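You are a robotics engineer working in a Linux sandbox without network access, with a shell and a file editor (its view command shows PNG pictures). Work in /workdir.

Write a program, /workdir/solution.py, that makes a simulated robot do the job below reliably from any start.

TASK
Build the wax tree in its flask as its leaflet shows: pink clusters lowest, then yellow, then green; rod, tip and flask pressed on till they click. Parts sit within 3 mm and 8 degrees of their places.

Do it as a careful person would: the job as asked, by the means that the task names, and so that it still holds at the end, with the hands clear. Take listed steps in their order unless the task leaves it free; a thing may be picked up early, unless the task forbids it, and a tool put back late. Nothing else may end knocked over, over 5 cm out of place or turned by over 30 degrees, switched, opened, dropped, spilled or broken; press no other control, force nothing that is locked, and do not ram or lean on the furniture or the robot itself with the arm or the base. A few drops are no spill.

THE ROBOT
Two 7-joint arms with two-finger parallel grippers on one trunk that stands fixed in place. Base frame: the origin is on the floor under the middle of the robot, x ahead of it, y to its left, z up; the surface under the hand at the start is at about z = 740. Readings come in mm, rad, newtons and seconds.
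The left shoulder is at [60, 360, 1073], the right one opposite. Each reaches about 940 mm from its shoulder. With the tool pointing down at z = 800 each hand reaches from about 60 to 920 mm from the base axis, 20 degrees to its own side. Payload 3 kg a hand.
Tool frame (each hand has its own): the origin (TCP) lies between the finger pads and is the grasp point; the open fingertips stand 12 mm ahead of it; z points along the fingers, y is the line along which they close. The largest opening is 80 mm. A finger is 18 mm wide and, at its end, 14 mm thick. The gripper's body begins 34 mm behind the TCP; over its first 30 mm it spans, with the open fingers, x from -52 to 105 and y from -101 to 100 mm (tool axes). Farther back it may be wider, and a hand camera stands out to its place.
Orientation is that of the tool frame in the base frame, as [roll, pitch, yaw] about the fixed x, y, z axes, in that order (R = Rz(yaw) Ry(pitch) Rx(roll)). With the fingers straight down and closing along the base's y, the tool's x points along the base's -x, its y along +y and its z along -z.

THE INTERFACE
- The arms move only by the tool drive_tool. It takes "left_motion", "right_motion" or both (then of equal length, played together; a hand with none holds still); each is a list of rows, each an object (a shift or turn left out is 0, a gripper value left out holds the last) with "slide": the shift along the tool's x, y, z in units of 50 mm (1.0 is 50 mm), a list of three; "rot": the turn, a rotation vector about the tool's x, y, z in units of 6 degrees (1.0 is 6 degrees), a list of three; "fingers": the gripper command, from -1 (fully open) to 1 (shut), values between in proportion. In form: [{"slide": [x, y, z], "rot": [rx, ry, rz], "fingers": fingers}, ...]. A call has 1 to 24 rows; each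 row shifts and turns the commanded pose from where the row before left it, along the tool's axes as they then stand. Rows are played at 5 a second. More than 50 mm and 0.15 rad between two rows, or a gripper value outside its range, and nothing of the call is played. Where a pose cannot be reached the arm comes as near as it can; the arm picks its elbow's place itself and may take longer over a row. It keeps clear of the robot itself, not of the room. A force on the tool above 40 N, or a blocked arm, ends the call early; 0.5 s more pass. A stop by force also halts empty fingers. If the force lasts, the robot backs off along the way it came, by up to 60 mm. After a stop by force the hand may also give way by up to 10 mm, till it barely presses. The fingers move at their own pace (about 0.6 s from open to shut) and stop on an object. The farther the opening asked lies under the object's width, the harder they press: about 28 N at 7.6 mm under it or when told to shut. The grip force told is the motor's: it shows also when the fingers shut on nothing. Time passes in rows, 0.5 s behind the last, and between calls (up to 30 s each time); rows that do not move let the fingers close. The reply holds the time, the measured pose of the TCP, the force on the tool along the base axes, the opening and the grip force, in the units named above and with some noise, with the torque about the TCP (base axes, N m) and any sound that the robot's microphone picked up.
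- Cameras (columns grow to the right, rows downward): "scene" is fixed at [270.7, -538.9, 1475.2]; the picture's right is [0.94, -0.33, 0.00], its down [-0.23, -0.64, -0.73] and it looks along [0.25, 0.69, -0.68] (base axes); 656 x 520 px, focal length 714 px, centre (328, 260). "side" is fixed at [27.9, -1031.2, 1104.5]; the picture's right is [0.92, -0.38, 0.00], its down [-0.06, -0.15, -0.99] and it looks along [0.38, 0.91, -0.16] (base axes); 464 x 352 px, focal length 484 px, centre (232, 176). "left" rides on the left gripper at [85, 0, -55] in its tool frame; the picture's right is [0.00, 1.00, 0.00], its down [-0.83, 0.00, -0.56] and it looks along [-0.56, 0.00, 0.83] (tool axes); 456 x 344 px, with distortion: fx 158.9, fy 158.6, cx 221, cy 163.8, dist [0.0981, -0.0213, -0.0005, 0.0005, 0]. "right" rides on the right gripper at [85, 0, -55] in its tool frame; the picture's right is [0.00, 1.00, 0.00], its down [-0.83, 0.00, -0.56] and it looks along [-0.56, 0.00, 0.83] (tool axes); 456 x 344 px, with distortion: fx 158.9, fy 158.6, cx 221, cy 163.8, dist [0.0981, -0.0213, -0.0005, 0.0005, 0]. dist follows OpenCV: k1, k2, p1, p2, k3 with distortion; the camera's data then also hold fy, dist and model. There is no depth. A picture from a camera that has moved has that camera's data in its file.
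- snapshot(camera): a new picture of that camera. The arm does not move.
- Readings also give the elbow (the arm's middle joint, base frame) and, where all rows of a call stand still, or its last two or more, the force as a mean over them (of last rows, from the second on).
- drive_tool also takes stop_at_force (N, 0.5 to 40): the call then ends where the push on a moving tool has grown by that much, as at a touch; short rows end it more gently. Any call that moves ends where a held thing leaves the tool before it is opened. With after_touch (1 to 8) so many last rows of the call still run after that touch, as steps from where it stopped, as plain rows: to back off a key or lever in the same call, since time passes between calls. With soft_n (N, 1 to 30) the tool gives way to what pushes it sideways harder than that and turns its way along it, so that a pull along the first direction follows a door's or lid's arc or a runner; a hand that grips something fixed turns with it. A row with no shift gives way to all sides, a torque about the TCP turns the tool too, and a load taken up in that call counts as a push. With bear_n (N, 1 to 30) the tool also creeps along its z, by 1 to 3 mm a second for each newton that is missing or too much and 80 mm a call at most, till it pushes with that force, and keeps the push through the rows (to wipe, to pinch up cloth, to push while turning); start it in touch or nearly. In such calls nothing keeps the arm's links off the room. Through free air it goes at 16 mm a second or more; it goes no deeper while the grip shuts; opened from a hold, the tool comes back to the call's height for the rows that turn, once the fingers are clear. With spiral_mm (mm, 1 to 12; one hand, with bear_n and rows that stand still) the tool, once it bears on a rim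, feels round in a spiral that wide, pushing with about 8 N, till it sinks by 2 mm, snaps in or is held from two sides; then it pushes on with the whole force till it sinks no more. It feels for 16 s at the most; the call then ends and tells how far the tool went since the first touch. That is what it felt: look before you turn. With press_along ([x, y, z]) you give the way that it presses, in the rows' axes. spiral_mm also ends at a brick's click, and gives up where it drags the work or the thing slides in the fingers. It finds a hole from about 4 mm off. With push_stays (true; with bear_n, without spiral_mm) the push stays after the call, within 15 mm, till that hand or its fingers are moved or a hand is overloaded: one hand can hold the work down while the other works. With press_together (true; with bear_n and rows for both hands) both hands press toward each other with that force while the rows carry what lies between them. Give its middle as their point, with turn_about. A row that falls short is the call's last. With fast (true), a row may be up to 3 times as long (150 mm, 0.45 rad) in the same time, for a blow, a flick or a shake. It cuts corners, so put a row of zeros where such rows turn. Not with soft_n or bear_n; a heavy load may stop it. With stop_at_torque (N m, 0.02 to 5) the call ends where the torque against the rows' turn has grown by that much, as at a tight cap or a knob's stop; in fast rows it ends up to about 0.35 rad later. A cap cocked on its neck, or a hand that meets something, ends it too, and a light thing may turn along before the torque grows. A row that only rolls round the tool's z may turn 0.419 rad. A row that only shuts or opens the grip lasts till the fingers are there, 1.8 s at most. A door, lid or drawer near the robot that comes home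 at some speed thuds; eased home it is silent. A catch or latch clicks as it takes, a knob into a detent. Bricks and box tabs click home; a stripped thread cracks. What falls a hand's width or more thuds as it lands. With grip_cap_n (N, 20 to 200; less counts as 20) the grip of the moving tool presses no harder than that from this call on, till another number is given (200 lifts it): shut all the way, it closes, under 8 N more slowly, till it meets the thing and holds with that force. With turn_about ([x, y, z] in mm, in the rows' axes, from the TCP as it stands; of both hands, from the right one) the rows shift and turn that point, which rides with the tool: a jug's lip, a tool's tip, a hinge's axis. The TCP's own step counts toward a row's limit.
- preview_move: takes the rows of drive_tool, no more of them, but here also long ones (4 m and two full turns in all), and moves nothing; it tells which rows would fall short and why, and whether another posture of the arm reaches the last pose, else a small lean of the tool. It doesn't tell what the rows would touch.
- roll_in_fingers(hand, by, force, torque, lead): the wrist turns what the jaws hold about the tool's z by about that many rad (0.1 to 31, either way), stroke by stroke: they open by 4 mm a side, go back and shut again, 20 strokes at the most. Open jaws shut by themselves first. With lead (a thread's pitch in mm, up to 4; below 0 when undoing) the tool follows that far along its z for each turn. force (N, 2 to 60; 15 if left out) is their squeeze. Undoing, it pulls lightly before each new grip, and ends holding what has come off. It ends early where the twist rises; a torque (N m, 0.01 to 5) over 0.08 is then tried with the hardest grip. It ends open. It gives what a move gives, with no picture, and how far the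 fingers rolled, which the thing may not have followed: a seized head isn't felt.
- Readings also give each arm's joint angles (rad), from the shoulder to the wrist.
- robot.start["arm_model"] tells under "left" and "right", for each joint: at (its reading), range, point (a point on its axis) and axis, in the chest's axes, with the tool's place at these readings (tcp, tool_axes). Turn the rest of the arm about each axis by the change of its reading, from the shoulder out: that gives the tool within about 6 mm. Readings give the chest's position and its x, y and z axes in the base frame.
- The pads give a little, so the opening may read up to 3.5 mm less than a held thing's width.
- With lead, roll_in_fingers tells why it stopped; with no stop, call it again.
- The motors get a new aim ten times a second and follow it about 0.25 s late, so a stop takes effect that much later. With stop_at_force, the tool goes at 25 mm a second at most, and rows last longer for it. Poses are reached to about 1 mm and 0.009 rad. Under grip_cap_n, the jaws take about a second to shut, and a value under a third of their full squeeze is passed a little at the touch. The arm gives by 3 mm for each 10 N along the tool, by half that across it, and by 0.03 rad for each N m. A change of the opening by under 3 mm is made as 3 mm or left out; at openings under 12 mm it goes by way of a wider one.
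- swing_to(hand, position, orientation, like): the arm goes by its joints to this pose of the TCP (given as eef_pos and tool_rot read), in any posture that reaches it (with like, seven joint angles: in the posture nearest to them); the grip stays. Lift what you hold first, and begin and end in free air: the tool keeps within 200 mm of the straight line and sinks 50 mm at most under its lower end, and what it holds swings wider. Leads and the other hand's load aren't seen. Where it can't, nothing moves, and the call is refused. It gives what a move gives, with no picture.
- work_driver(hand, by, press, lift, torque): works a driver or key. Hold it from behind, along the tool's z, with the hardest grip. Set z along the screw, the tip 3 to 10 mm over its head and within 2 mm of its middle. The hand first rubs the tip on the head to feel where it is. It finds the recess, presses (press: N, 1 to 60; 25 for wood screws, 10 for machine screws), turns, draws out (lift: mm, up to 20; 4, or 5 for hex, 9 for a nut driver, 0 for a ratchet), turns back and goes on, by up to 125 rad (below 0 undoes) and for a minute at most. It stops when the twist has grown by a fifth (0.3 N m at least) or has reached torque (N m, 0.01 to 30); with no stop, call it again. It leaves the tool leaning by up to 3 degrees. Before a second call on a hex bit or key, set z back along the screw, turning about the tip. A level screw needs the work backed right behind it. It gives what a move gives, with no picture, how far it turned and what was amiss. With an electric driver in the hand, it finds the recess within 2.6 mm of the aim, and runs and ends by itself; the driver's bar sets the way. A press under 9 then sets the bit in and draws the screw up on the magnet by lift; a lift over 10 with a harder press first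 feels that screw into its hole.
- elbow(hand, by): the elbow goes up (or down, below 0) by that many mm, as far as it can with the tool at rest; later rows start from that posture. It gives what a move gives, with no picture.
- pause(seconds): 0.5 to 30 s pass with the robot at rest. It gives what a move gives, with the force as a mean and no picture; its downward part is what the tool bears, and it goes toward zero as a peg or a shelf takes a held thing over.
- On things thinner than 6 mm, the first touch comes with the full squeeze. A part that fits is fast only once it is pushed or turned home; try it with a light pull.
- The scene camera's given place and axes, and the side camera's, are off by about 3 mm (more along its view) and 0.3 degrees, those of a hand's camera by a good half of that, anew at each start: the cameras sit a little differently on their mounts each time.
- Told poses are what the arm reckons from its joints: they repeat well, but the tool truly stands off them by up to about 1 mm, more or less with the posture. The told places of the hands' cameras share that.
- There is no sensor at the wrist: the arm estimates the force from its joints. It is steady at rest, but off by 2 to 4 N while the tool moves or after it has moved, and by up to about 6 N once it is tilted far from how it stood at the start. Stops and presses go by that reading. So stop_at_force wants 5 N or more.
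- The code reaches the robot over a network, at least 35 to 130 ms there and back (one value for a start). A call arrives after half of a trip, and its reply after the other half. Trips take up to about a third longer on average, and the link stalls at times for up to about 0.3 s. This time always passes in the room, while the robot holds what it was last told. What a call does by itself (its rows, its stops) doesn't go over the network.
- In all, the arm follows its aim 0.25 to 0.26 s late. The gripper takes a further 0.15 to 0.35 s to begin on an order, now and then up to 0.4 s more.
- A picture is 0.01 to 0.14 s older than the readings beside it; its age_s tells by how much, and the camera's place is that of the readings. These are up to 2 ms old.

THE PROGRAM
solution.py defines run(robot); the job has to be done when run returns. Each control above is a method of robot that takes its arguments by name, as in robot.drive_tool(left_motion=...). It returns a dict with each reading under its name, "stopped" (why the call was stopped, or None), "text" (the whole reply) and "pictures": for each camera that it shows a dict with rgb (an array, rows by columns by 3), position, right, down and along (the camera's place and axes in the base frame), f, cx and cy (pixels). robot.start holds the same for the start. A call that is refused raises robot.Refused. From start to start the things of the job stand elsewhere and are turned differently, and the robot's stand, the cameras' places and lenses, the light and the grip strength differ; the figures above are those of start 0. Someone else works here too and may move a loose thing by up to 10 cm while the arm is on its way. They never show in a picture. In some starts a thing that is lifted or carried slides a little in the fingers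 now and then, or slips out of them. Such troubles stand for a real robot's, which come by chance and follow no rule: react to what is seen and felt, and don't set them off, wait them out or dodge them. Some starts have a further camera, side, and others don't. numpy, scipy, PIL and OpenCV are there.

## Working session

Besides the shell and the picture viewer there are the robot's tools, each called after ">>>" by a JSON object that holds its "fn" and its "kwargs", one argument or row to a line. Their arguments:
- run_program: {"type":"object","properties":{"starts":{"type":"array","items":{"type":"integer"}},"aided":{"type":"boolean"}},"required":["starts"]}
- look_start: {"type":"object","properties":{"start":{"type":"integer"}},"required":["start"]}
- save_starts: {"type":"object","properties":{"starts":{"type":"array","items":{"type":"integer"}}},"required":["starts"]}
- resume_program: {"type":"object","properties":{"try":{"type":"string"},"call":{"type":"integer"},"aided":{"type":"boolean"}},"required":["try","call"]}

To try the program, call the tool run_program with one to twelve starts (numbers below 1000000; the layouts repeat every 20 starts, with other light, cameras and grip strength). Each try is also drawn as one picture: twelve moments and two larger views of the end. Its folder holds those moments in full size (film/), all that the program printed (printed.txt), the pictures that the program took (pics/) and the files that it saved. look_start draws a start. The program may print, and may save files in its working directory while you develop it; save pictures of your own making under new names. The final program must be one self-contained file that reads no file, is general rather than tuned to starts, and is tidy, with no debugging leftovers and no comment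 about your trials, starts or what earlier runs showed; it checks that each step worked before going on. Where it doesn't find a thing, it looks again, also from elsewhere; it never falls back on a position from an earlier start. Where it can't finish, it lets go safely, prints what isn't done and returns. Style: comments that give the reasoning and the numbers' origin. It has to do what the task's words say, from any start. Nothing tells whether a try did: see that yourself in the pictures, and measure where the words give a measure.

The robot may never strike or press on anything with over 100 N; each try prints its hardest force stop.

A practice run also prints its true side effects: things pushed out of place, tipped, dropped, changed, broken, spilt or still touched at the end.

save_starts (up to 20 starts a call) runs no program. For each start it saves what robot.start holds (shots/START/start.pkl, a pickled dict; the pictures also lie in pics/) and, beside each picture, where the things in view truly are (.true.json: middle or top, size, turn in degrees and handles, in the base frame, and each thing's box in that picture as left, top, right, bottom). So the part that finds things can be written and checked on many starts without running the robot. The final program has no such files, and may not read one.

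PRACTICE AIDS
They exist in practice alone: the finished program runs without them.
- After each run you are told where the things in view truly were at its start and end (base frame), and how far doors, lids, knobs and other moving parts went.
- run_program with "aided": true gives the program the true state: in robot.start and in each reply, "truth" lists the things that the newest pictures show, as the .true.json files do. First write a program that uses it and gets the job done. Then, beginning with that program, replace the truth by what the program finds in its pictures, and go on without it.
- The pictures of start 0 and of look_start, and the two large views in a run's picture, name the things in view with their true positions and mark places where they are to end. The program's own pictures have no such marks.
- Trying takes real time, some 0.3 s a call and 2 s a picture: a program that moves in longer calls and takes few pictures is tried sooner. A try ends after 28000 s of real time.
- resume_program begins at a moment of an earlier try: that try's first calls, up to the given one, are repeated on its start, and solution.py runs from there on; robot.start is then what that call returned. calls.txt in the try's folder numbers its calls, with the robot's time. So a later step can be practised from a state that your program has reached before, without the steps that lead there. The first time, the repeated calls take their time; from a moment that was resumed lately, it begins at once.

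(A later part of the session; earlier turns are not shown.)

```bash
cd /workdir; cat src/f_plan.py src/g_bench.py
```

```text
# -------------------------------------------------------------------------------------- planning
# Where the jaws meet a cluster: its length as they read it, and the turns from its long axis at
# which they close on the tips of its patterns just as they do along that axis.
SPANS = {'pink': (46.2, (0, -32, 32)), 'yellow': (45.0, (0, -24, 24)),
         'green': (46.8, (0, -18, 18, -36, 36))}
HUB_WIDTH = 16.55
YAWS = deg(np.arange(0, 360, 15))


class Grip(NamedTuple):
    """A way to take a part. One that is not good only serves to put the part down elsewhere."""
    cost: float
    frame: np.ndarray       # the part's frame, or one that is the same by the part's symmetry
    hold: np.ndarray        # that frame in the tool's axes
    width: float
    opening: float
    good: bool

    def tool(self):
        return self.frame @ np.linalg.inv(self.hold)

    def arc(self):
        """For a flask taken by its end: the tool's poses as it tilts the flask up on its foot.
        The table bears the foot all the way; in the air the flask would droop in the pads."""
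        axis = self.frame[:3, 2]
        if not self.good or abs(axis[2]) > 0.5 or self.width != 2 * FLASK_RADIUS:
            return []
        edge = self.frame[:3, 3] - FLASK_RADIUS * UP
        return [pose(edge + UP * min(1, angle), turn(np.cross(axis, UP) * angle)) @ shifted(self.tool(), -edge)
                for angle in deg(np.arange(15, 91, 15))]


def grips(part):
    """All ways to take the part where it is."""
    kind = part.kind

    def grip(cost, frame, height, at, yaw, pitch, width, good=False):
        """The tool, turned so in that frame, with its point `at` on the part's axis."""
        axes, good = hand_axes(yaw, deg(pitch)), good or pitch == 0
        hold = np.linalg.inv(pose(height * UP - axes @ at, axes))
        opening = min(width + (9 if kind in CLUSTERS else 20), 80)
        return Grip(cost + abs(pitch) / 5 + 20 * (not good), frame, hold, width, opening, good)

    if kind in CLUSTERS:
        length, turns = SPANS[kind]
        for yaw in (0, np.pi):
            for off, pitch in itertools.product(turns, (0, 8, -8, 15, -15)):
                height = 2 + abs(pitch) / 10        # the fingertips stay 2 off the table
                yield grip(abs(off) / 10, part.frame, height, (0, 0, 12), yaw + deg(90 + off), pitch, length)
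            if kind != 'green':     # the green hooks would wedge on an upright pad
                yield grip(6, part.frame, 2, (0, 0, 12), yaw, 0, HUB_WIDTH)
            for off, pitch in itertools.product((0, 12, -12), (22, 30, 38)):
                # Only the pads' corners go down between the fans, 4 deep on the hub.
                yield grip(abs(off) / 3, part.frame, 7, (-4, 0, 12), yaw + deg(off), pitch, HUB_WIDTH)
    elif kind == 'flask' and part.lies():
        for end, roll in itertools.product((part.frame[:3, 2], -part.frame[:3, 2]), (0, 12, -12, 22, -22)):
            axes = np.stack([-UP, np.cross(end, -UP), end], 1) @ turn(deg(roll) * UP)
            frame = pose(part.middle() - end * FLASK_LENGTH / 2, axes)
            # Leaning out over one end, the hand can stand the flask up by leaning the other way.
            for pitch in (-45, -55, -65):
                yield grip(abs(roll) / 3, frame, FLASK_LENGTH - 13, (0, 0, 2), 0, pitch, 60, True)
            for pitch, height in itertools.product((-76, -90), (63, 83, 43)):
                yield grip(abs(roll) / 3 + abs(height - 63) / 4, frame, height, (0, 0, 6), 0, pitch, 60)
    elif kind == 'flask':
        # Closing across the last grip, whose jaws have centred the flask the other way.
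        for yaw in YAWS:
            yield grip(8 * abs(np.cos(yaw)), part.frame, 110, (0, 0, 0), yaw, 0, 60)
    elif part.lies():
        # A rod that has fallen goes into the base with the hand level and the camera on top.
        for height in (84, 70, 56):
            yield grip((84 - height) / 4, part.frame, height, (0, 0, 8), np.pi, 90, 10, True)
            yield grip(abs(height - 56) / 4, part.frame, height, (0, 0, 8), 0, -90, 10)
    else:
        # The rod is taken as deep as the palm allows, and the soft sleeve by its wall.
        height, at, width, pitches = {
            'rod': (84, (0, 0, 0), 10, (0,)), 'tip': (3, (0, 0, 12), 16.6, (0, 15, 30, -15)),
            'base': (5, (0, 0, 12), 73, (0, 15)), 'sleeve': (27, (0, 30, 0), 5, (0, 15, -15))}[kind]
        for yaw, pitch in itertools.product(YAWS, pitches):
            yield grip(0, part.frame, height, at, yaw, pitch, width)


def twist_tools(middle, yaw, pitches):
    """Poses for pinching a cluster on the rod by its length."""
    return [pose(middle, hand_axes(yaw + side, deg(pitch))) @ pose([0, 0, -7])
            for side in (np.pi / 2, -np.pi / 2) for pitch in pitches]


def hand_pieces(opening, load):
    """(piece in the tool's axes, room that it needs) for the hand and what it holds."""
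    near = finger_shape(opening) + [place(hold, np.vstack(part.shape)) for part, hold in load.items()]
    return [(piece, 2.5) for piece in near] + [(piece, 7.0) for piece in BODY]


def wall_gap(arm, joints, tool, pieces, room):
    """Room to spare toward the wall and the leaflet, for the hand and the forearm."""
    normals, offsets = room.walls[:, :3].T, room.walls[:, 3]
    corners = place(tool, np.vstack([piece for piece, _ in pieces]))
    return min((corners @ normals + offsets).min() - 7,
               (arm.forearm(joints) @ normals + offsets).min() - 55 - 7)


def things_gap(tool, pieces, tops):
    """Room to spare toward the table and toward the points `tops`, from there upward."""
    gap = place(tool, np.vstack(BODY))[:, 2].min() - TABLE - 7
    for piece, margin in pieces:
        corners = place(tool, piece)
        near = tops[np.all((tops > corners.min(0) - 25), axis=1)
                    & np.all(tops[:, :2] < corners[:, :2].max(0) + 25, axis=1)]
        if gap >= 0 and len(near):
            faces = ConvexHull(np.vstack([corners, corners + 400 * UP])).equations
            gap = min(gap, (near @ faces[:, :3].T + faces[:, 3]).max(1).min() - margin)
    return gap


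def clearance(arm, tool, opening, load, room, tops, then=()):
    """Room to spare, in mm, for the hand to come straight down to the pose; below 0 it can't.

    tops: points on all that it must not touch. then: poses that it has to pass next.
    """
    pieces, gap, joints = hand_pieces(opening, load), np.inf, None
    way = [shifted(tool, height * UP) for height in np.linspace(max(TABLE + 190 - tool[2, 3], 80), 0, 4)]
    if len(then):
        way += [*then, shifted(then[-1], 60 * UP), shifted(then[-1], 120 * UP)]
    for step in way:
        joints = arm.solve(step) if joints is None else arm.reach(step, joints)
        if joints is None:
            return -np.inf
        gap = min(gap, wall_gap(arm, joints, step, pieces, room))
    for step in (tool, *then):
        gap = min(gap, things_gap(step, pieces, tops)) if gap >= 0 else gap
    return gap


def grip_gap(arm, grip, room, tops):
    """The clearance of a grip, and of the place where it stands a flask up."""
    arc = grip.arc()
    if arc:
        foot = (arc[-1] @ grip.hold)[:3, 3]
        if not room.inside(foot, 50) or np.linalg.norm((tops - foot)[:, :2], axis=1).min() < 45:
            return -1
    return clearance(arm, grip.tool(), grip.opening, {}, room, tops, arc)


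def cheapest(options, gap_of):
    """Of (cost, option) pairs the one that is cheapest once tight room counts; None if none fits."""
    best, least = None, np.inf
    for cost, option in sorted(options, key=lambda pair: pair[0]):
        if cost >= least:
            break
        gap = gap_of(*option)
        cost += max(0, 10 - gap)
        if gap >= 0 and cost < least:
            best, least = option, cost
    return best


# ----------------------------------------------------------------------------------------- bench
KIT = {'rod': 1, 'base': 1, 'sleeve': 1, 'flask': 1, 'pink': 2, 'tip': 1, 'yellow': 2, 'green': 4}
PARKED = {'left': pose([330, 330, 1120], DOWN), 'right': pose([300, -480, 1120], DOWN)}
MIDDLE = {'left': pose([450, 150, 1080], DOWN), 'right': pose([450, -200, 1080], DOWN)}
# Two rows of views, from over the leaflet's top (1005) and no nearer the wall than the shoulder.
SURVEY = ([pose([420, y, 1045], hand_axes(0, deg(20))) for y in (340, 120, -100)]
          + [pose([620, y, 1035], hand_axes(0, deg(10))) for y in (-80, 130, 340)])
TOUCH = 8.0     # N: the least force stop that the arm's own estimate doesn't set off


def turned(position, yaws=YAWS):
    return [pose(position, turn(yaw * UP)) for yaw in yaws]


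def outward(tool):
    """A cost for a camera that looks toward the robot, where the green floor is behind all."""
    return 25 * max(tool[0, 0], 0)


class Bench:
    """The two arms and what they know of the table: looking, moving about, taking and leaving."""

    def __init__(self, robot):
        self.robot = robot
        self.left, self.right = Arm(robot, 'left'), Arm(robot, 'right')
        self.room, self.parts, self.just_surveyed = None, [], False
        self.offsets = itertools.cycle([[0, 0, 0], [-100, -150, 0], [100, 150, 0], [100, -150, 0], [-100, 150, 0]])

    def of(self, kind=None, state=None):
        return [part for part in self.parts if kind in (None, part.kind) and state in (None, part.state)]

    def tops(self, without=()):
        """Points on everything that stands on the table."""
        return np.vstack([self.room.things] + [part.corners() for part in self.parts
                                               if part not in without and part.state != 'held'])

    # -- moving about

    def lowest(self, arm, tool):
        pieces = hand_pieces(80, arm.load)
        return place(tool, np.vstack([piece for piece, _ in pieces]))[:, 2].min()

    def ceiling(self, arm):
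        """The height above which all is free where that arm works, save the leaflet and the wall."""
        if not self.parts:
            return TABLE + 200
        tops = self.tops()
        if arm is self.left:
            tops = tops[tops[:, 1] > self.room.left - KIT_WIDTH]
        return tops[:, 2].max(initial=TABLE + FLASK_LENGTH) + 10

    def hover(self, arm, tool):
        """The pose straight over this one at which hand and load clear everything."""
        return shifted(tool, max(0, self.ceiling(arm) + 20 - self.lowest(arm, tool)) * UP)

    def rise(self, arm):
        target = self.hover(arm, arm.tool)
        if target[2, 3] > arm.tool[2, 3] + 3:
            arm.go(target, 30, within=8)

    def way_is_free(self, arm, postures):
        pieces, ceiling = hand_pieces(80, arm.load), self.ceiling(arm)
        for start, end in zip(postures, postures[1:]):
            for joints in np.linspace(start, end, 16)[1:-1]:
                tool = arm.tool_at(joints)
                if self.lowest(arm, tool) < ceiling or (
                        self.room and wall_gap(arm, joints, tool, pieces, self.room) < 0):
                    return False
        return True

    def travel(self, arm, tool):
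        """Goes up, across, and to rest over the pose. The other arm is put out of the way first."""
        other = self.right if arm is self.left else self.left
        if distance(other.tool, PARKED[other.side]) > 50 and tool is not PARKED[arm.side]:
            self.travel(other, PARKED[other.side])
        self.rise(arm)
        target = self.hover(arm, tool)
        goal = arm.solve(target)
        if goal is None:
            raise Retry(f'the {arm.side} hand cannot get over its aim')
        way = [goal]
        if not self.way_is_free(arm, [arm.joints, goal]):       # turn the hand in mid-air instead
            middle = arm.solve(MIDDLE[arm.side])[:6]
            way = [np.append(middle, arm.joints[6]), np.append(middle, goal[6]), goal]
        for joints in way:
            arm.swing(joints)
        arm.go(target)

    def best_pose(self, arm, tools, tops, opening=80):
        """Of these poses for the empty hand, the nearest that has room; None if none has."""
        best = cheapest([(3 * angle_between(arm.tool, tool) + outward(tool), (tool,)) for tool in tools],
                        lambda tool: clearance(arm, tool, opening, {}, self.room, tops))
        return best and best[0]

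    # -- looking

    def look(self, arm):
        picture = self.robot.snapshot(camera=arm.side)['pictures'][arm.side]
        view = View(picture, arm.tool, arm.opening, arm.mount)
        view.scenery = self.room.scenery() if self.room else {}
        return view

    def views(self, arm, tools):
        views = []
        for tool in tools:
            self.travel(arm, tool)
            views.append(self.look(arm))
        return views

    def close_views(self, arm, offset):
        """Three views round a point near the middle of the small parts."""
        small = [part.middle() for part in self.parts if part.kind in CLUSTERS]
        spot = np.median(small or [MIDDLE['left'][:3, 3]], axis=0) + offset
        most_left = self.room.left - 230 if arm is self.left else 100
        spot = np.clip(spot, [440, 0, TABLE], [max(self.room.foot(200) - 130, 440), most_left, TABLE])
        return self.views(arm, [pose(spot, hand_axes(yaw)) for yaw in deg([60, -30, -120])])

    def besides(self, part):
        return [other for other in self.parts if other is not part]

    def seen(self, part, view):
        """How much of the part that view can show, from 0 to 1."""
        return Window(view, part.outline(), self.besides(part), 0).seen

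    def measure(self, part, views, free, reach=6.0, others=None):
        """The frame that the views give the part, which has to be about where it was thought."""
        probe = part.outline()
        overlap = fit(probe, views, others or self.besides(part), free, reach) or 0
        # Half of a rim is lost where the white leaflet is behind it.
        if overlap < (0.25 if probe.kind == 'rim' else 0.5) or distance(probe.frame, part.frame) > 2 * reach:
            raise Retry(f'the {part.kind} is not where it should be')
        return probe.frame

    def check_load(self, view, slack=3.0):
        """The part must still sit in the left hand as it was taken, or have slid straight down.
        Against the far background its outline reads some 1 mm off, so less than 2 is let be."""
        arm, (part,) = self.left, self.left.load
        if self.seen(part, view) < 0.35:
            return
        window = Window(view, part.outline(), self.besides(part), 20)
        drop = max(np.arange(0, 36, 1.0), key=lambda drop: window.overlap(shifted(part.frame, -drop * UP)))
        slid = Part(part.kind, shifted(part.frame, -drop * UP * (drop >= 2)), part.shape)
        if distance(self.measure(slid, [view], 'xy', 4, self.besides(part)), slid.frame) > slack:
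            raise Retry(f'the {part.kind} has shifted in the fingers')
        part.frame, arm.load[part] = slid.frame, np.linalg.inv(arm.tool) @ slid.frame

    def inspect(self, view):
        """Someone else may have moved a part into the hand's way: those in full view are checked."""
        for part in self.of(state='loose'):
            if np.linalg.norm(part.middle() - view.position) < 330 and self.seen(part, view) > 0.9:
                self.measure(part, [view], 'xy')

    def find_kit(self, views):
        """Finds anew all that is loose, and the base with whatever has been built on it."""
        self.parts = [part for part in self.parts if part.state != 'loose']
        for base in self.of('base', 'built'):
            for found in find('base', 1, views, self.room, self.of(state='held')):
                if distance(found.frame, base.frame) > 8:
                    self.shift_tree((found.frame - base.frame)[:3, 3])
        for kind, count in KIT.items():
            if len(self.of(kind)) < count:
                self.parts += find(kind, count - len(self.of(kind)), views, self.room, self.parts)

    def shift_tree(self, shift):
        for part in self.of(state='built'):
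            part.frame = shifted(part.frame, [shift[0], shift[1], 0])

    def survey(self):
        """Finds the kit and maps the rest; each time, the close views are taken from elsewhere."""
        for _ in range(3):
            views, first = self.views(self.left, SURVEY), self.room is None
            if first:
                self.room = Room(views)
                self.left.wall = self.room.walls[0, 3]
                for view in views:
                    view.scenery = self.room.scenery()
            self.find_kit(views)
            views += self.close_views(self.left, next(self.offsets))
            if first:
                self.left.mount = calibrate(views, self.parts)
            self.find_kit(views)
            if len(self.parts) == sum(KIT.values()):
                break
        self.room.map_things(views, self.parts)
        self.just_surveyed = True

    # -- taking and leaving

    def choose(self, parts, without=()):
        """The best (arm, part, grip) for any of these parts, or None. The right arm only fetches."""
        tops = {part: self.tops([part, *without]) for part in parts}
        options = [(grip.cost + 40 * (arm is self.right), (arm, part, grip))
                   for arm in (self.left, self.right) for part in parts for grip in grips(part)]
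        return cheapest(options, lambda arm, part, grip: grip_gap(arm, grip, self.room, tops[part]))

    def blocker(self, parts):
        """The choice of a grip on a loose part that is in the way of all grips on one of these."""
        for part in parts:
            near = sorted((other for other in self.of(state='loose') if other is not part
                           and other.kind != 'rod' and np.linalg.norm(other.middle() - part.middle()) < 200),
                          key=lambda other: np.linalg.norm(other.middle() - part.middle()))
            for count, other in enumerate(near, 1):
                if self.choose([part], near[:count]):
                    return self.choose([other])
        return None

    def take(self, arm, part, grip):
        """Looks from the side and then from close above the grip, and shuts the jaws on the part.

        A view is sure only of what lies across it. The jaws will centre the part across the
        second view, so it is the first that decides how well the part is known in the hand.
        """
        def aim(height=0.0):
            return shifted(part.frame @ np.linalg.inv(grip.hold), height * UP)

        if not arm.mount.any():
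            arm.mount = calibrate(self.close_views(arm, 0), self.parts)
        part.frame, middle = grip.frame, part.middle()
        sides = [self.hover(arm, spun(aim(), yaw, middle)) for yaw in deg([90, -90])]
        side = self.best_pose(arm, sides, self.tops()) if grip.good and not grip.arc() else None
        views = self.views(arm, [aim() if side is None else side])
        if not self.just_surveyed:
            self.inspect(views[0])
        self.just_surveyed = False
        part.frame = self.measure(part, views, free_axes(part), 8)
        self.travel(arm, aim())
        arm.jaws(grip.opening)
        fingertips = place(aim(), np.vstack(finger_shape(grip.opening)))[:, 2].min()
        above = part.corners()[:, 2].max() + 12 - fingertips
        arm.go(aim(above), stop_at_force=TOUCH)
        views.append(self.look(arm))
        # With two sides, a free height takes up what shadows add to the outline's lower edge.
        part.frame = self.measure(part, views, free_axes(part) + 'z' * (side is not None), 3)
        part.frame[2, 3] = grip.frame[2, 3]
        arm.go(aim(above - 6), within=0.8, stop_at_force=TOUCH)
        arm.go(aim(), within=0.8, stop_at_force=TOUCH)
        if not (arm.pinch(grip.width) if part.kind in CLUSTERS else arm.clamp(grip.width, part.kind == 'base')):
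            arm.jaws(grip.opening)
            raise Retry(f'the jaws missed the {part.kind}')
        hold = np.linalg.inv(arm.tool) @ part.frame
        hold[1, 3] = grip.hold[1, 3]        # the jaws have centred it
        arm.load, arm.taken, part.state = {part: hold}, (arm.tool, arm.opening), 'held'

    def stand_up(self, arm, grip):
        part, = arm.load
        for tool in grip._replace(frame=part.frame, hold=arm.load[part]).arc():
            arm.go(tool, 12, within=4)
        arm.slide(shifted(arm.tool, -5 * UP), 2, stop_at_force=6)
        part.frame = pose([*part.frame[:2, 3], TABLE], turn(yaw_of(part.frame) * UP))
        self.release(arm, 'loose')

    def release(self, arm, state):
        """Opens just enough to come free, and goes up."""
        part, = arm.load
        arm.load, part.state = {}, state
        arm.jaws(min(arm.opening + (10 if part.kind in CLUSTERS else 18), 80))
        arm.go(shifted(arm.tool, 30 * UP), 10)
        self.rise(arm)

    def free_spots(self):
        """Places on the table in easy reach, those with the most room round them first."""
        spots = GRID[::4, ::4].reshape(-1, 3) + TABLE * UP
        spots = spots[self.room.inside(spots, 80) & (spots[:, 1] > self.room.left - KIT_WIDTH + 100)]
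        room = cKDTree(self.tops()[:, :2]).query(spots[:, :2])[0]
        reach = np.linalg.norm((spots - self.left.pivots[0])[:, :2], axis=1)
        cost = (-np.minimum(room, 150) + np.maximum(abs(reach - 520) - 130, 0)
                + np.maximum(spots[:, 1] - self.room.left + 200, 0)
                + np.maximum(spots[:, 0] - self.room.foot(spots[:, 1]) + 160, 0)
                + np.linalg.norm((spots - self.left.tool[:3, 3])[:, :2], axis=1) / 20)
        return spots[np.argsort(cost)][:150]

    def setting(self, arm, frames, without=(), allowed=lambda frame: True):
        """Of these frames for the held part, that which the hand reaches best; None if none."""
        tops = self.tops(without)

        def gap(frame):
            room = clearance(arm, arm.carrying(frame), min(arm.opening + 18, 80), arm.load, self.room, tops)
            return room if room < 0 or allowed(frame) else -1

        options = [(3 * angle_between(arm.tool, arm.carrying(frame)) + outward(arm.carrying(frame)), (frame,))
                   for frame in frames]
        best = cheapest(options, gap)
        return best and best[0]

    def put_down(self, arm, suits=lambda spot: True):
        """Puts the held part at a free spot from which the left hand can take it well.
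        Returns whether there was one; if not, the part goes back to where it was taken."""
        (part, hold), = arm.load.items()
        rest = LYING[part.kind] if abs(hold[2, 2]) < 0.3 else np.eye(4)
        tops, taken = self.tops(), []

        def handy(frame):
            return any(grip_gap(self.left, grip, self.room, tops) > 6
                       for grip in grips(Part(part.kind, frame)) if grip.good and grip.cost < 12)

        for spot in self.free_spots():
            if any(np.linalg.norm(spot - other) < 70 for other in taken) or not suits(spot):
                continue
            frame = self.setting(arm, [frame @ rest for frame in turned(spot)], allowed=handy)
            if frame is None:
                continue
            self.travel(arm, arm.carrying(frame))
            view = self.look(arm)
            ground = np.vstack([circle(radius, 0) for radius in (10, 20, 30, 40)]) + spot
            shown = view.open & (cv2.dilate(view.draw([part.corners()]), np.ones((15, 15))) == 0)
            if view.sample(shown * (1 - view.mask('table')), ground).sum() > 8:
                taken.append(spot)
                continue
            arm.go(arm.carrying(frame, 12), stop_at_force=TOUCH)
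            # A gentle grip cannot feel the table; a firm one goes on till it does.
            arm.slide(arm.carrying(frame, 0.5 if part.kind in CLUSTERS else -4), 2, stop_at_force=6)
            part.frame = pose([*part.frame[:2, 3], frame[2, 3]], frame[:3, :3])
            self.release(arm, 'loose')
            return True
        self.put_back(arm)
        return False

    def put_back(self, arm):
        """Lowers the held part where it was taken, till it touches."""
        tool, _ = arm.taken
        self.travel(arm, tool)
        arm.go(self.hover(arm, tool), within=0.8)
        arm.slide(tool, 3, stop_at_force=6)
        self.release(arm, 'loose')

    def fetch(self, kind):
        """Gets a part of that kind into the left hand, in a grip that can set it in its place."""
        if self.of(kind, 'held'):
            return self.of(kind, 'held')[0]
        for _ in range(6):
            parts = self.of(kind, 'loose')
            choice = self.choose(parts) or self.blocker(parts)
            if choice is None:
                break
            arm, part, grip = choice
            self.take(arm, part, grip)
            if grip.arc():
                self.stand_up(arm, grip)
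                continue
            arm.go(shifted(arm.tool, 25 * UP), 8)
            self.rise(arm)
            if part in parts and arm is self.left and grip.good:
                return part
            self.put_down(arm)
        raise Retry(f'no {kind} lies where it can be taken')
```

```bash
cd /workdir; cat src/h_job.py src/z_dev.py
```

```text
# ------------------------------------------------------------------------------------------- job
# The leaflet's order, and the height of each part's foot over the table in the finished tree: the
# base's floor is 6 thick, the lowest hub rests 14 up the rod, the tip covers 8 of the rod, and the
# sleeve 12 of the flask.
ORDER = ['base', 'rod'] + ['pink'] * 2 + ['yellow'] * 2 + ['green'] * 4 + ['tip', 'flask', 'sleeve']
SEATS = [0, 6, *(20 + HUB * np.arange(8)), 6 + ROD_LENGTH - 8, 6, 6 + FLASK_LENGTH - 12]
# How far over its seat a part rests when it has missed the mouth, and at most when it has found
# it. The rod's fit grips from the very mouth, so there the two cannot be told apart.
FITS = {'rod': (10, 13), 'tip': (8, 5), 'flask': (9, 4.5), 'sleeve': (12, 4)}
# To pinch a low cluster the hand leans so far that the rod passes its palm.
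TWIST_PITCHES = ((0,), (40, 45, 50), (-45, -55))


class Job(Bench):
    """The leaflet's steps. add() takes the next one and check() looks at what it has done."""

    def __init__(self, robot):
        super().__init__(robot)
        self.pressed = set()        # the kinds that have been felt or heard to go home

    def built(self, kind):
        return self.of(kind, 'built')[0]

    def progress(self):
        return len(self.of(state='built'))

    def stack(self):
        return sorted((part for part in self.of(state='built') if part.kind in CLUSTERS),
                      key=lambda part: part.frame[2, 3])

    def deviations(self):
        """Each cluster's yaw less the quarter turns that it ought to have from the lowest."""
        yaws = np.array([yaw_of(part.frame) - level * np.pi / 2 for level, part in enumerate(self.stack())])
        return yaws[0] + wrap(yaws - yaws[0], np.pi)

    def seat(self):
        """Where the next part's foot belongs."""
        return self.built('base').frame[:3, 3] + SEATS[self.progress()] * UP

    # -- adding a part

    def suits(self, foot):
        """Whether the hand can work at a tree there from all sides, and still take every part."""
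        loose = [part for part in self.of(state='loose') if part.kind not in ('base', 'rod')]
        fixed = np.vstack([self.room.things, cylinder(37, 0, 15) + foot,
                           place(pose(foot + 6 * UP), np.vstack(SHAPES['rod']))])
        tops = np.vstack([fixed] + [part.corners() for part in loose])
        for yaw in YAWS[:12:2]:
            upright = twist_tools(foot + 90 * UP, yaw, (0,))
            leaning = twist_tools(foot + (SEATS[3] + 5) * UP, yaw, np.hstack(TWIST_PITCHES[1:]))
            if not all(any(clearance(self.left, tool, 56, {}, self.room, tops) > 2 for tool in tools)
                       for tools in (upright, leaning)):
                return False
        tops = np.vstack([fixed, cylinder(24, 60, 108) + foot, circle(8, 124) + foot])
        return all(any(grip_gap(arm, grip, self.room, tops) > 3
                       for arm in (self.left, self.right) for grip in grips(part))
                   for part in loose if np.linalg.norm(part.middle() - foot) < 250)

    def set_base(self):
        if not self.of('base'):
            raise Retry('the base is not in view')
        if not self.suits(self.of('base')[0].frame[:3, 3]):
            self.fetch('base')
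            self.put_down(self.left, self.suits)
        self.of('base')[0].state = 'built'

    def bring(self, frames):
        """Carries the held part to above the best of these frames, which is returned.
        A last look from there shows whether the part has slid or the tree has been moved."""
        frame = self.setting(self.left, frames, self.of(state='built'))
        if frame is None:
            raise Retry('the hand has no room at the tree')
        self.travel(self.left, self.left.carrying(frame))
        view, base = self.look(self.left), self.built('base')
        self.check_load(view)
        if self.seen(base, view) > 0.35:
            self.measure(base, [view], 'xy', 3)
        return frame

    def press(self, kind):
        """Lowers a part onto its seat and presses it home; the sleeve only has to rest there.

        The mouths catch a part from 1.7 mm off. Where it has missed, it is lifted and tried on
        a ring round that place: feeling sideways under load would drag the light base along.
        """
        arm, part, (mouth, inside) = self.left, self.fetch(kind), FITS[kind]
        frame = self.bring(turned(self.seat()))
        arm.clicked = False
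        for offset in [0 * UP, *circle(2.3, 0, 6)[[0, 3, 1, 4, 2, 5]]]:
            aim = shifted(frame, offset)
            arm.go(arm.carrying(aim, mouth + 10), within=0.5, stop_at_force=TOUCH)
            if not (arm.slide(arm.carrying(aim, -8), 2, stop_at_force=TOUCH) or arm.clicked):
                raise Retry(f'the {kind} has met nothing')
            if part.frame[2, 3] > frame[2, 3] + inside:
                self.check_load(self.look(arm), 5)
            if part.frame[2, 3] < frame[2, 3] + inside and (kind == 'sleeve' or arm.push_home()):
                break
            arm.go(shifted(arm.tool, mouth * UP), 4)
        else:
            raise Retry(f'the {kind} did not go home')
        self.shift_tree(offset)
        self.pressed.add(kind)
        part.frame = aim
        self.release(arm, 'built')

    def thread(self, kind):
        """Puts a cluster over the rod's end and lets it slide home.

        The palm would not pass the rod anyway, and a cluster that is led down rubs on the rod,
        which shakes those below out of line. Only the first is led as far as the palm allows.
        """
        arm, part, level = self.left, self.fetch(kind), len(self.stack())
        yaws = self.deviations().mean() + level * np.pi / 2 + np.array([0, np.pi]) if level else YAWS
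        frame = self.bring(turned(self.built('rod').frame[:3, 3] + (ROD_LENGTH - 10) * UP, yaws))
        arm.go(arm.carrying(frame, 13), within=0.5, stop_at_force=TOUCH)
        arm.go(arm.carrying(frame), 3, within=1.5, stop_at_force=TOUCH)
        self.check_load(self.look(arm), 5)      # had it missed the rod, that would have pushed it
        if not level:
            arm.go(arm.carrying(frame, -33), 4, within=1.5, stop_at_force=TOUCH)
        part.frame = pose(self.seat(), frame[:3, :3])
        self.release(arm, 'built')

    def add(self):
        kind = ORDER[self.progress()]
        if kind == 'base':
            self.set_base()
        elif kind in CLUSTERS:
            self.thread(kind)
        else:
            self.press(kind)

    # -- checking it

    def view_from(self, tools):
        """A view from the best of these poses near the tree."""
        arm = self.left
        tool = self.best_pose(arm, tools, self.tops())
        if tool is None:
            tool = self.best_pose(arm, [self.hover(arm, tool) for tool in tools], self.tops())
        if tool is None:
            raise Retry('the hand has no room at the tree')
        self.travel(arm, tool)
        arm.jaws(80)
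        arm.go(tool, stop_at_force=TOUCH)
        return self.look(arm)

    def side_views(self, height):
        """Two views at right angles, with the open fingers over the base at that height. They
        are taken along the tree's axes, so the arm errs in them as it does when threading."""
        spot = self.built('base').frame[:3, 3] + height * UP
        axis = self.deviations().mean() if self.stack() else deg(45)
        sides = [[pose(spot, hand_axes(axis + side + half)) for half in (0, np.pi)] for side in (0, np.pi / 2)]
        sides.sort(key=lambda tools: -abs(tools[0][:3, 0] @ self.left.tool[:3, 0]))
        return [self.view_from(tools) for tools in sides]

    def follow_rod(self):
        """Measures the rod's upper end, which is what the parts must meet."""
        rod, views = self.built('rod'), self.side_views(SEATS[1] + ROD_LENGTH - 5)
        bare = SHAPES['rod'][2 + len(self.stack()):]
        rest = Part('rod', rod.frame, SHAPES['rod'][1:2] + bare[:-5])    # red too, so it is masked
        frame = self.measure(Part('rod', rod.frame, bare[-6:]), views, 'xyz', 4, [rest] + self.besides(rod))
        self.shift_tree((frame - rod.frame)[:3, 3])
        rod.frame = frame

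    def read_turns(self):
        """Measures the clusters' yaws in a view down the rod. Returns whether the top one is there.

        The top one may have spun by any angle as it fell. Of the others, those that still show
        are followed: the yellow ones throughout, the pink ones till the green ones hide them.
        """
        lens = self.built('rod').frame[:3, 3] + (ROD_LENGTH + 60) * UP
        view = self.view_from([pose(lens, hand_axes(yaw, deg(15))) @ pose([-85, 0, 55]) for yaw in YAWS])
        for depth, part in enumerate(self.stack()[::-1]):
            if depth < {'pink': 4, 'yellow': 8, 'green': 2}[part.kind]:
                matches, without = match_turns(part, view, self.of(state='built'))
                if depth == 0 and matches.max() < max(without, 0.3):
                    return False
                reach = 8 if depth else 90
                angle = deg(np.argmax(matches[90 - reach:90 + reach]) - reach)
                part.frame = spun(part.frame, angle, part.middle())
        return True

    def twist(self, level, angle):
        """Pinches a cluster on the rod and turns it, and with it those that rest on it.
        Returns whether the hand had room for that."""
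        arm, stack = self.left, self.stack()
        part, tops = stack[level], self.tops(stack)
        width, middle = SPANS[part.kind][0], part.frame[:3, 3] + 5 * UP
        for pitches in TWIST_PITCHES:
            tool = self.best_pose(arm, twist_tools(middle, yaw_of(part.frame), pitches), tops, width + 9)
            if tool is not None:
                break
        else:
            return False
        self.travel(arm, tool)
        arm.jaws(width + 9)
        arm.go(shifted(tool, 15 * UP), within=0.8, stop_at_force=TOUCH)
        arm.go(tool, 8, within=0.6, stop_at_force=TOUCH)
        if arm.pinch(width):
            arm.slide(spun(arm.tool, angle, middle), stop_at_force=TOUCH)
            for above in stack[level:]:
                above.frame = spun(above.frame, angle, middle)
        arm.jaws(width + 10)
        arm.go(shifted(arm.tool, 30 * UP), 10)
        return True

    def align(self):
        """Turns the clusters till each is in line with those below it. They may be 8 degrees off;
        3 are allowed at the top, and up to 5 deeper down, where they are less well seen."""
        for _ in range(6):
            if not self.read_turns():
                self.parts.remove(self.stack()[-1])
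                raise Retry('the cluster is not on the rod')
            yaws = self.deviations()
            errors = {level: yaws[level] - yaws[:level].mean() for level in range(1, len(yaws))}
            level = next((level for level, error in errors.items()
                          if abs(error) > deg(min(3 + (len(yaws) - 1 - level) / 2, 5))), None)
            if level is None or not self.twist(level, -errors[level]):
                break
        if max(map(abs, errors.values()), default=0) > deg(6.5):
            raise Retry('a cluster stays out of line')

    def check_seat(self, part):
        """Measures the base, tip, flask or sleeve. One that isn't home is taken to be set anew."""
        top = part.corners()[:, 2].max() - TABLE
        views = self.side_views(max(top + 25 * (part.kind != 'tip'), ROD_LENGTH))
        try:
            frame = self.measure(part, views, 'xyz', 6)
        except Retry:
            self.parts.remove(part)
            raise
        if part.kind == 'base' or (part.kind in self.pressed and frame[2, 3] < part.frame[2, 3] + 2.5):
            self.shift_tree((frame - part.frame)[:3, 3])
        else:
            print(f'The {part.kind} is not home.')
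            part.frame, part.state = frame, 'loose'

    def check(self):
        """Looks at the part that was added last, and learns from it where the tree now stands."""
        kind = ORDER[self.progress() - 1]
        if kind == 'rod' or kind in CLUSTERS:
            self.follow_rod()
        elif self.progress():
            self.check_seat(self.built(kind))
        if kind in CLUSTERS or kind == 'tip':       # the tip's click can shake the clusters
            self.align()

    # -- when a step has failed

    def let_go(self, keep=()):
        """Gets the hands clear, and empty but for these kinds. The rod cannot be stood on the table."""
        for arm in (self.left, self.right):
            if arm.load and arm.opening < arm.taken[1] - 2:       # the jaws have run on: it is gone
                self.release(arm, 'loose')
            self.rise(arm)
            for part in list(arm.load):
                if part.kind not in keep:
                    self.put_back(arm) if part.kind == 'rod' else self.put_down(arm)

    def recover(self):
        """Finds everything anew. If the next part is nowhere on the table, it may have fallen
        into its place, so it is taken to be there till check() has looked."""
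        self.let_go(keep=['rod'])
        self.survey()
        for kind in ORDER[max(self.progress(), 2):self.progress() + 1]:
            if len(self.of(kind)) < KIT[kind]:
                self.parts.append(Part(kind, pose(self.seat())))
                self.parts[-1].state = 'built'


def run(robot):
    job, done, failures = Job(robot), 0, 0
    try:
        job.survey()
        failed = False
        while done < len(ORDER):
            try:
                if failed:
                    job.recover()
                else:
                    job.add()
                job.check()
                failed = False
                failures = 0 if job.progress() > done else failures + 0.5
                done = job.progress()
            except Retry as trouble:
                print(f'Step {done + 1} ({ORDER[done]}): {trouble}')
                failed, failures = True, failures + 1
            if failures > 8:
                raise Unfinished(f'the {ORDER[done]} could not be put in its place')
        print('The tree stands in its flask.')
    except (Unfinished, Retry) as trouble:
        print(f'Not done: {", ".join(ORDER[done:])}; {trouble}.')
    try:
        job.let_go()
    except Retry as trouble:
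        print(f'The hands could not be cleared: {trouble}')


# ======== dev instrumentation
import pickle, time, traceback
np.set_printoptions(precision=1, suppress=True, linewidth=200)
KIND = {'bead': 'pink', 'disc': 'yellow', 'earring': 'green', 'sprue base': 'base', 'sprue rod': 'rod', 'wax tip': 'tip', 'casting': 'flask', 'flask sleeve': 'sleeve'}
G = dict(truth=[], n=0, t=0, log=[], maxtries=None)
def P(*a): print('[%d %.0fs]' % (G['n'], G['t']), *a)
def true_of(part, frame=None):
    m = Part(part.kind, part.frame if frame is None else frame).middle()
    c = [t for t in G['truth'] if any(t['name'].startswith(n) and k == part.kind for n, k in KIND.items())]
    if not c: return ''
    t = min(c, key=lambda t: np.linalg.norm(m - t['centre']))
    f = part.frame if frame is None else frame
    lying = part.kind == 'flask' and abs(f[2, 2]) < .5
    dz = m[2] - t['centre'][2] if lying else f[2, 3] - t['foot_top_z'][0]
    dy = np.degrees(wrap(yaw_of(f) - deg(t['yaw']), np.pi)) if part.kind in CLUSTERS else 0
    return 'err %.1f %.1f %.1f yaw %.1f tilt %s' % (*(m - t['centre'])[:2], dz, dy, t['tilt'])
class Spy:
    def __init__(self, robot): self._r = robot; self.start = robot.start; self.Refused = robot.Refused
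    def __getattr__(self, name):
        def call(**k):
            G['n'] += 1
            r = getattr(self._r, name)(**k)
            if r.get('truth'): G['truth'] = r['truth']
            if 'time' in r: G['t'] = r['time']
            if r.get('stopped'): P('STOP', name, str(r['stopped']).split(';')[0].replace('the force on the tool ', '')[11:100], r.get('left_eef_pos'), r.get('left_ft_force'))
            for line in r['text'].splitlines():
                if line.startswith('heard'): P(line)
            return r
        return call
_look = Bench.look
def look(self, arm):
    v = _look(self, arm)
    for p, hold in arm.load.items():
        c = [t for t in G['truth'] if any(t['name'].startswith(n) and k == p.kind for n, k in KIND.items())]
        if c:
            m = Part(p.kind, p.frame, SHAPES[p.kind]).middle(); t = min(c, key=lambda t: np.linalg.norm(m - t['centre']))
            P('  INHAND', p.kind, (t['centre'] - m) @ arm.tool[:3, :3], 'tilt', t['tilt'], arm.opening, arm.squeeze)
    G['log'].append((G['n'], arm.side, v.picture, arm.tool.copy(), arm.opening, arm.mount.copy(), [(p.kind, p.frame.copy(), p.state) for p in self.parts], G['truth'])); return v
Bench.look = look
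_fit = fit
def fit(part, views, others, free='xyw', reach=6.0):
    G['ov'] = _fit(part, views, others, free, reach); G['fr'] = part.frame; return G['ov']
_measure = Bench.measure
def measure(self, part, views, free, reach=6.0, others=None):
    try: return _measure(self, part, views, free, reach, others)
    finally:
        ov = G['ov'] or -1
        if not G.get('quiet') or ov < .6:
            P('  meas', part.kind, part.state, free, 'ov %.2f' % ov, 'd', (G['fr'] - part.frame)[:3, 3], 'rot', np.degrees(turn_of(G['fr'][:3, :3] @ part.frame[:3, :3].T)), true_of(part, G['fr']))
Bench.measure = measure
_inspect = Bench.inspect
def inspect(self, view):
    G['quiet'] = True
    try: _inspect(self, view)
    finally: G['quiet'] = False
Bench.inspect = inspect
_pick = Bench.take
def pick(self, arm, part, grip):
    P('PICK', arm.side, part.kind, part.middle(), 'cost %.0f w %.1f' % (grip.cost, grip.width), 'z', grip.tool()[:3, 2].round(2).tolist())
    _pick(self, arm, part, grip); P('  holds', arm.opening, arm.squeeze)
Bench.take = pick
_rel = Bench.release
def release(self, arm, state):
    part, = arm.load; P('RELEASE', part.kind, state, 'tcp', arm.tool[:3, 3], 'grip', arm.opening, arm.squeeze); _rel(self, arm, state)
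Bench.release = release
_survey = Bench.survey
def survey(self):
    _survey(self); P('SURVEY', len(self.parts), 'missing', [k for k in KIT if len(self.of(k)) < KIT[k]], 'left', self.room.left, 'ceil', self.ceiling(self.left), self.ceiling(self.right))
Bench.survey = survey
_rt = Job.read_turns
def read_turns(self):
    r = _rt(self); foot = self.built('rod').frame[:2, 3]
    T = sorted((t for t in G['truth'] if 'cluster' in t['name'] and np.linalg.norm(np.array(t['centre'][:2]) - foot) < 6), key=lambda t: t['centre'][2])
    d = self.deviations(); e = [wrap(yaw_of(p.frame) - deg(t['yaw']), np.pi) for p, t in zip(self.stack(), T)]
    P('TURNS', r, np.degrees(d - d[0]).round(), 'err', np.degrees(e).round(), 'match', G.get('m')); return r
Job.read_turns = read_turns
_mt = match_turns
def match_turns(part, view, others):
    m, w = _mt(part, view, others)
    if part.frame[2, 3] >= max(o.frame[2, 3] for o in others if o.kind in CLUSTERS):
        i = m.argmax(); far = np.abs(wrap(np.arange(180) - i, 180)) > 8; G['m'] = '%.2f far %.2f without %.2f' % (m.max(), m[far].max(), w)
    return m, w
_tw = Job.twist
def twist(self, level, angle):
    P('TWIST', level, np.degrees(angle).round()); r = _tw(self, level, angle)
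    if not r: print('no room to twist')
    return r
Job.twist = twist
_cl = Bench.check_load
def check_load(self, view, slack=3.0):
    part, = self.left.load; z = part.frame[2, 3]; _cl(self, view, slack)
    if abs(part.frame[2, 3] - z) > .5: print('slid', part.kind, round(z - part.frame[2, 3]), 'at', G['n'])
Bench.check_load = check_load
_ph = Arm.push_home
def push_home(self):
    n = G['n']; r = _ph(self); P('PUSH', r, 'calls', G['n'] - n, self.tool[:3, 3]); return r
Arm.push_home = push_home
def verdict():
    j = G['job']; b = j.of('base')
    if not b or not G['log'][-1][7]: return
    lv = {}
    for e in G['log']:
        base = [t for t in e[7] if t['name'] == 'sprue base']
        for t in e[7]:
            if base and np.linalg.norm(np.subtract(t['centre'], base[0]['centre'])[:2]) < 8 and t['centre'][2] < 880:
                key = round((t['centre'][2] - 765.5) / 11) if 'cluster' in t['name'] else t['name'].split()[-1]
                lv[key] = (t, np.linalg.norm(np.subtract(t['centre'], base[0]['centre'])[:2]))
    if 0 in lv: print('yaws', [round(wrap(lv[k][0]['yaw'] - lv[0][0]['yaw'] - 90 * k, 180)) for k in range(8) if k in lv], 'tilts', [lv[k][0]['tilt'] for k in range(8) if k in lv])
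    print(' '.join('%s z%.0f t%s d%.0f' % (k, lv[k][0]['foot_top_z'][0], lv[k][0]['tilt'], lv[k][1]) for k in ('rod', 'tip', 'flask', 'sleeve') if k in lv))
_run = run
_init = Job.__init__
def init(self, robot): _init(self, robot); G['job'] = self
Job.__init__ = init
def run(robot):
    if 'arm_model' not in robot.start: robot.start.update({k: v for k, v in START.items() if k not in robot.start})
    import io, contextlib
    t0 = time.process_time(); buf = io.StringIO()
    with contextlib.redirect_stdout(buf):
        try: _run(Spy(robot)); verdict()
        except Exception: print(traceback.format_exc())
    open('log.txt', 'w').write(buf.getvalue())
    lines = buf.getvalue().splitlines()
    print('\n'.join(l[:130] for l in (lines[-40:] if G.get('all') else [l for l in lines if not l.startswith('[')][-14:])))
    P('cpu %.0f' % (time.process_time() - t0))
    room = G['job'].room
    pickle.dump((G['log'], room and room.__dict__), open('data.pkl', 'wb'))
```

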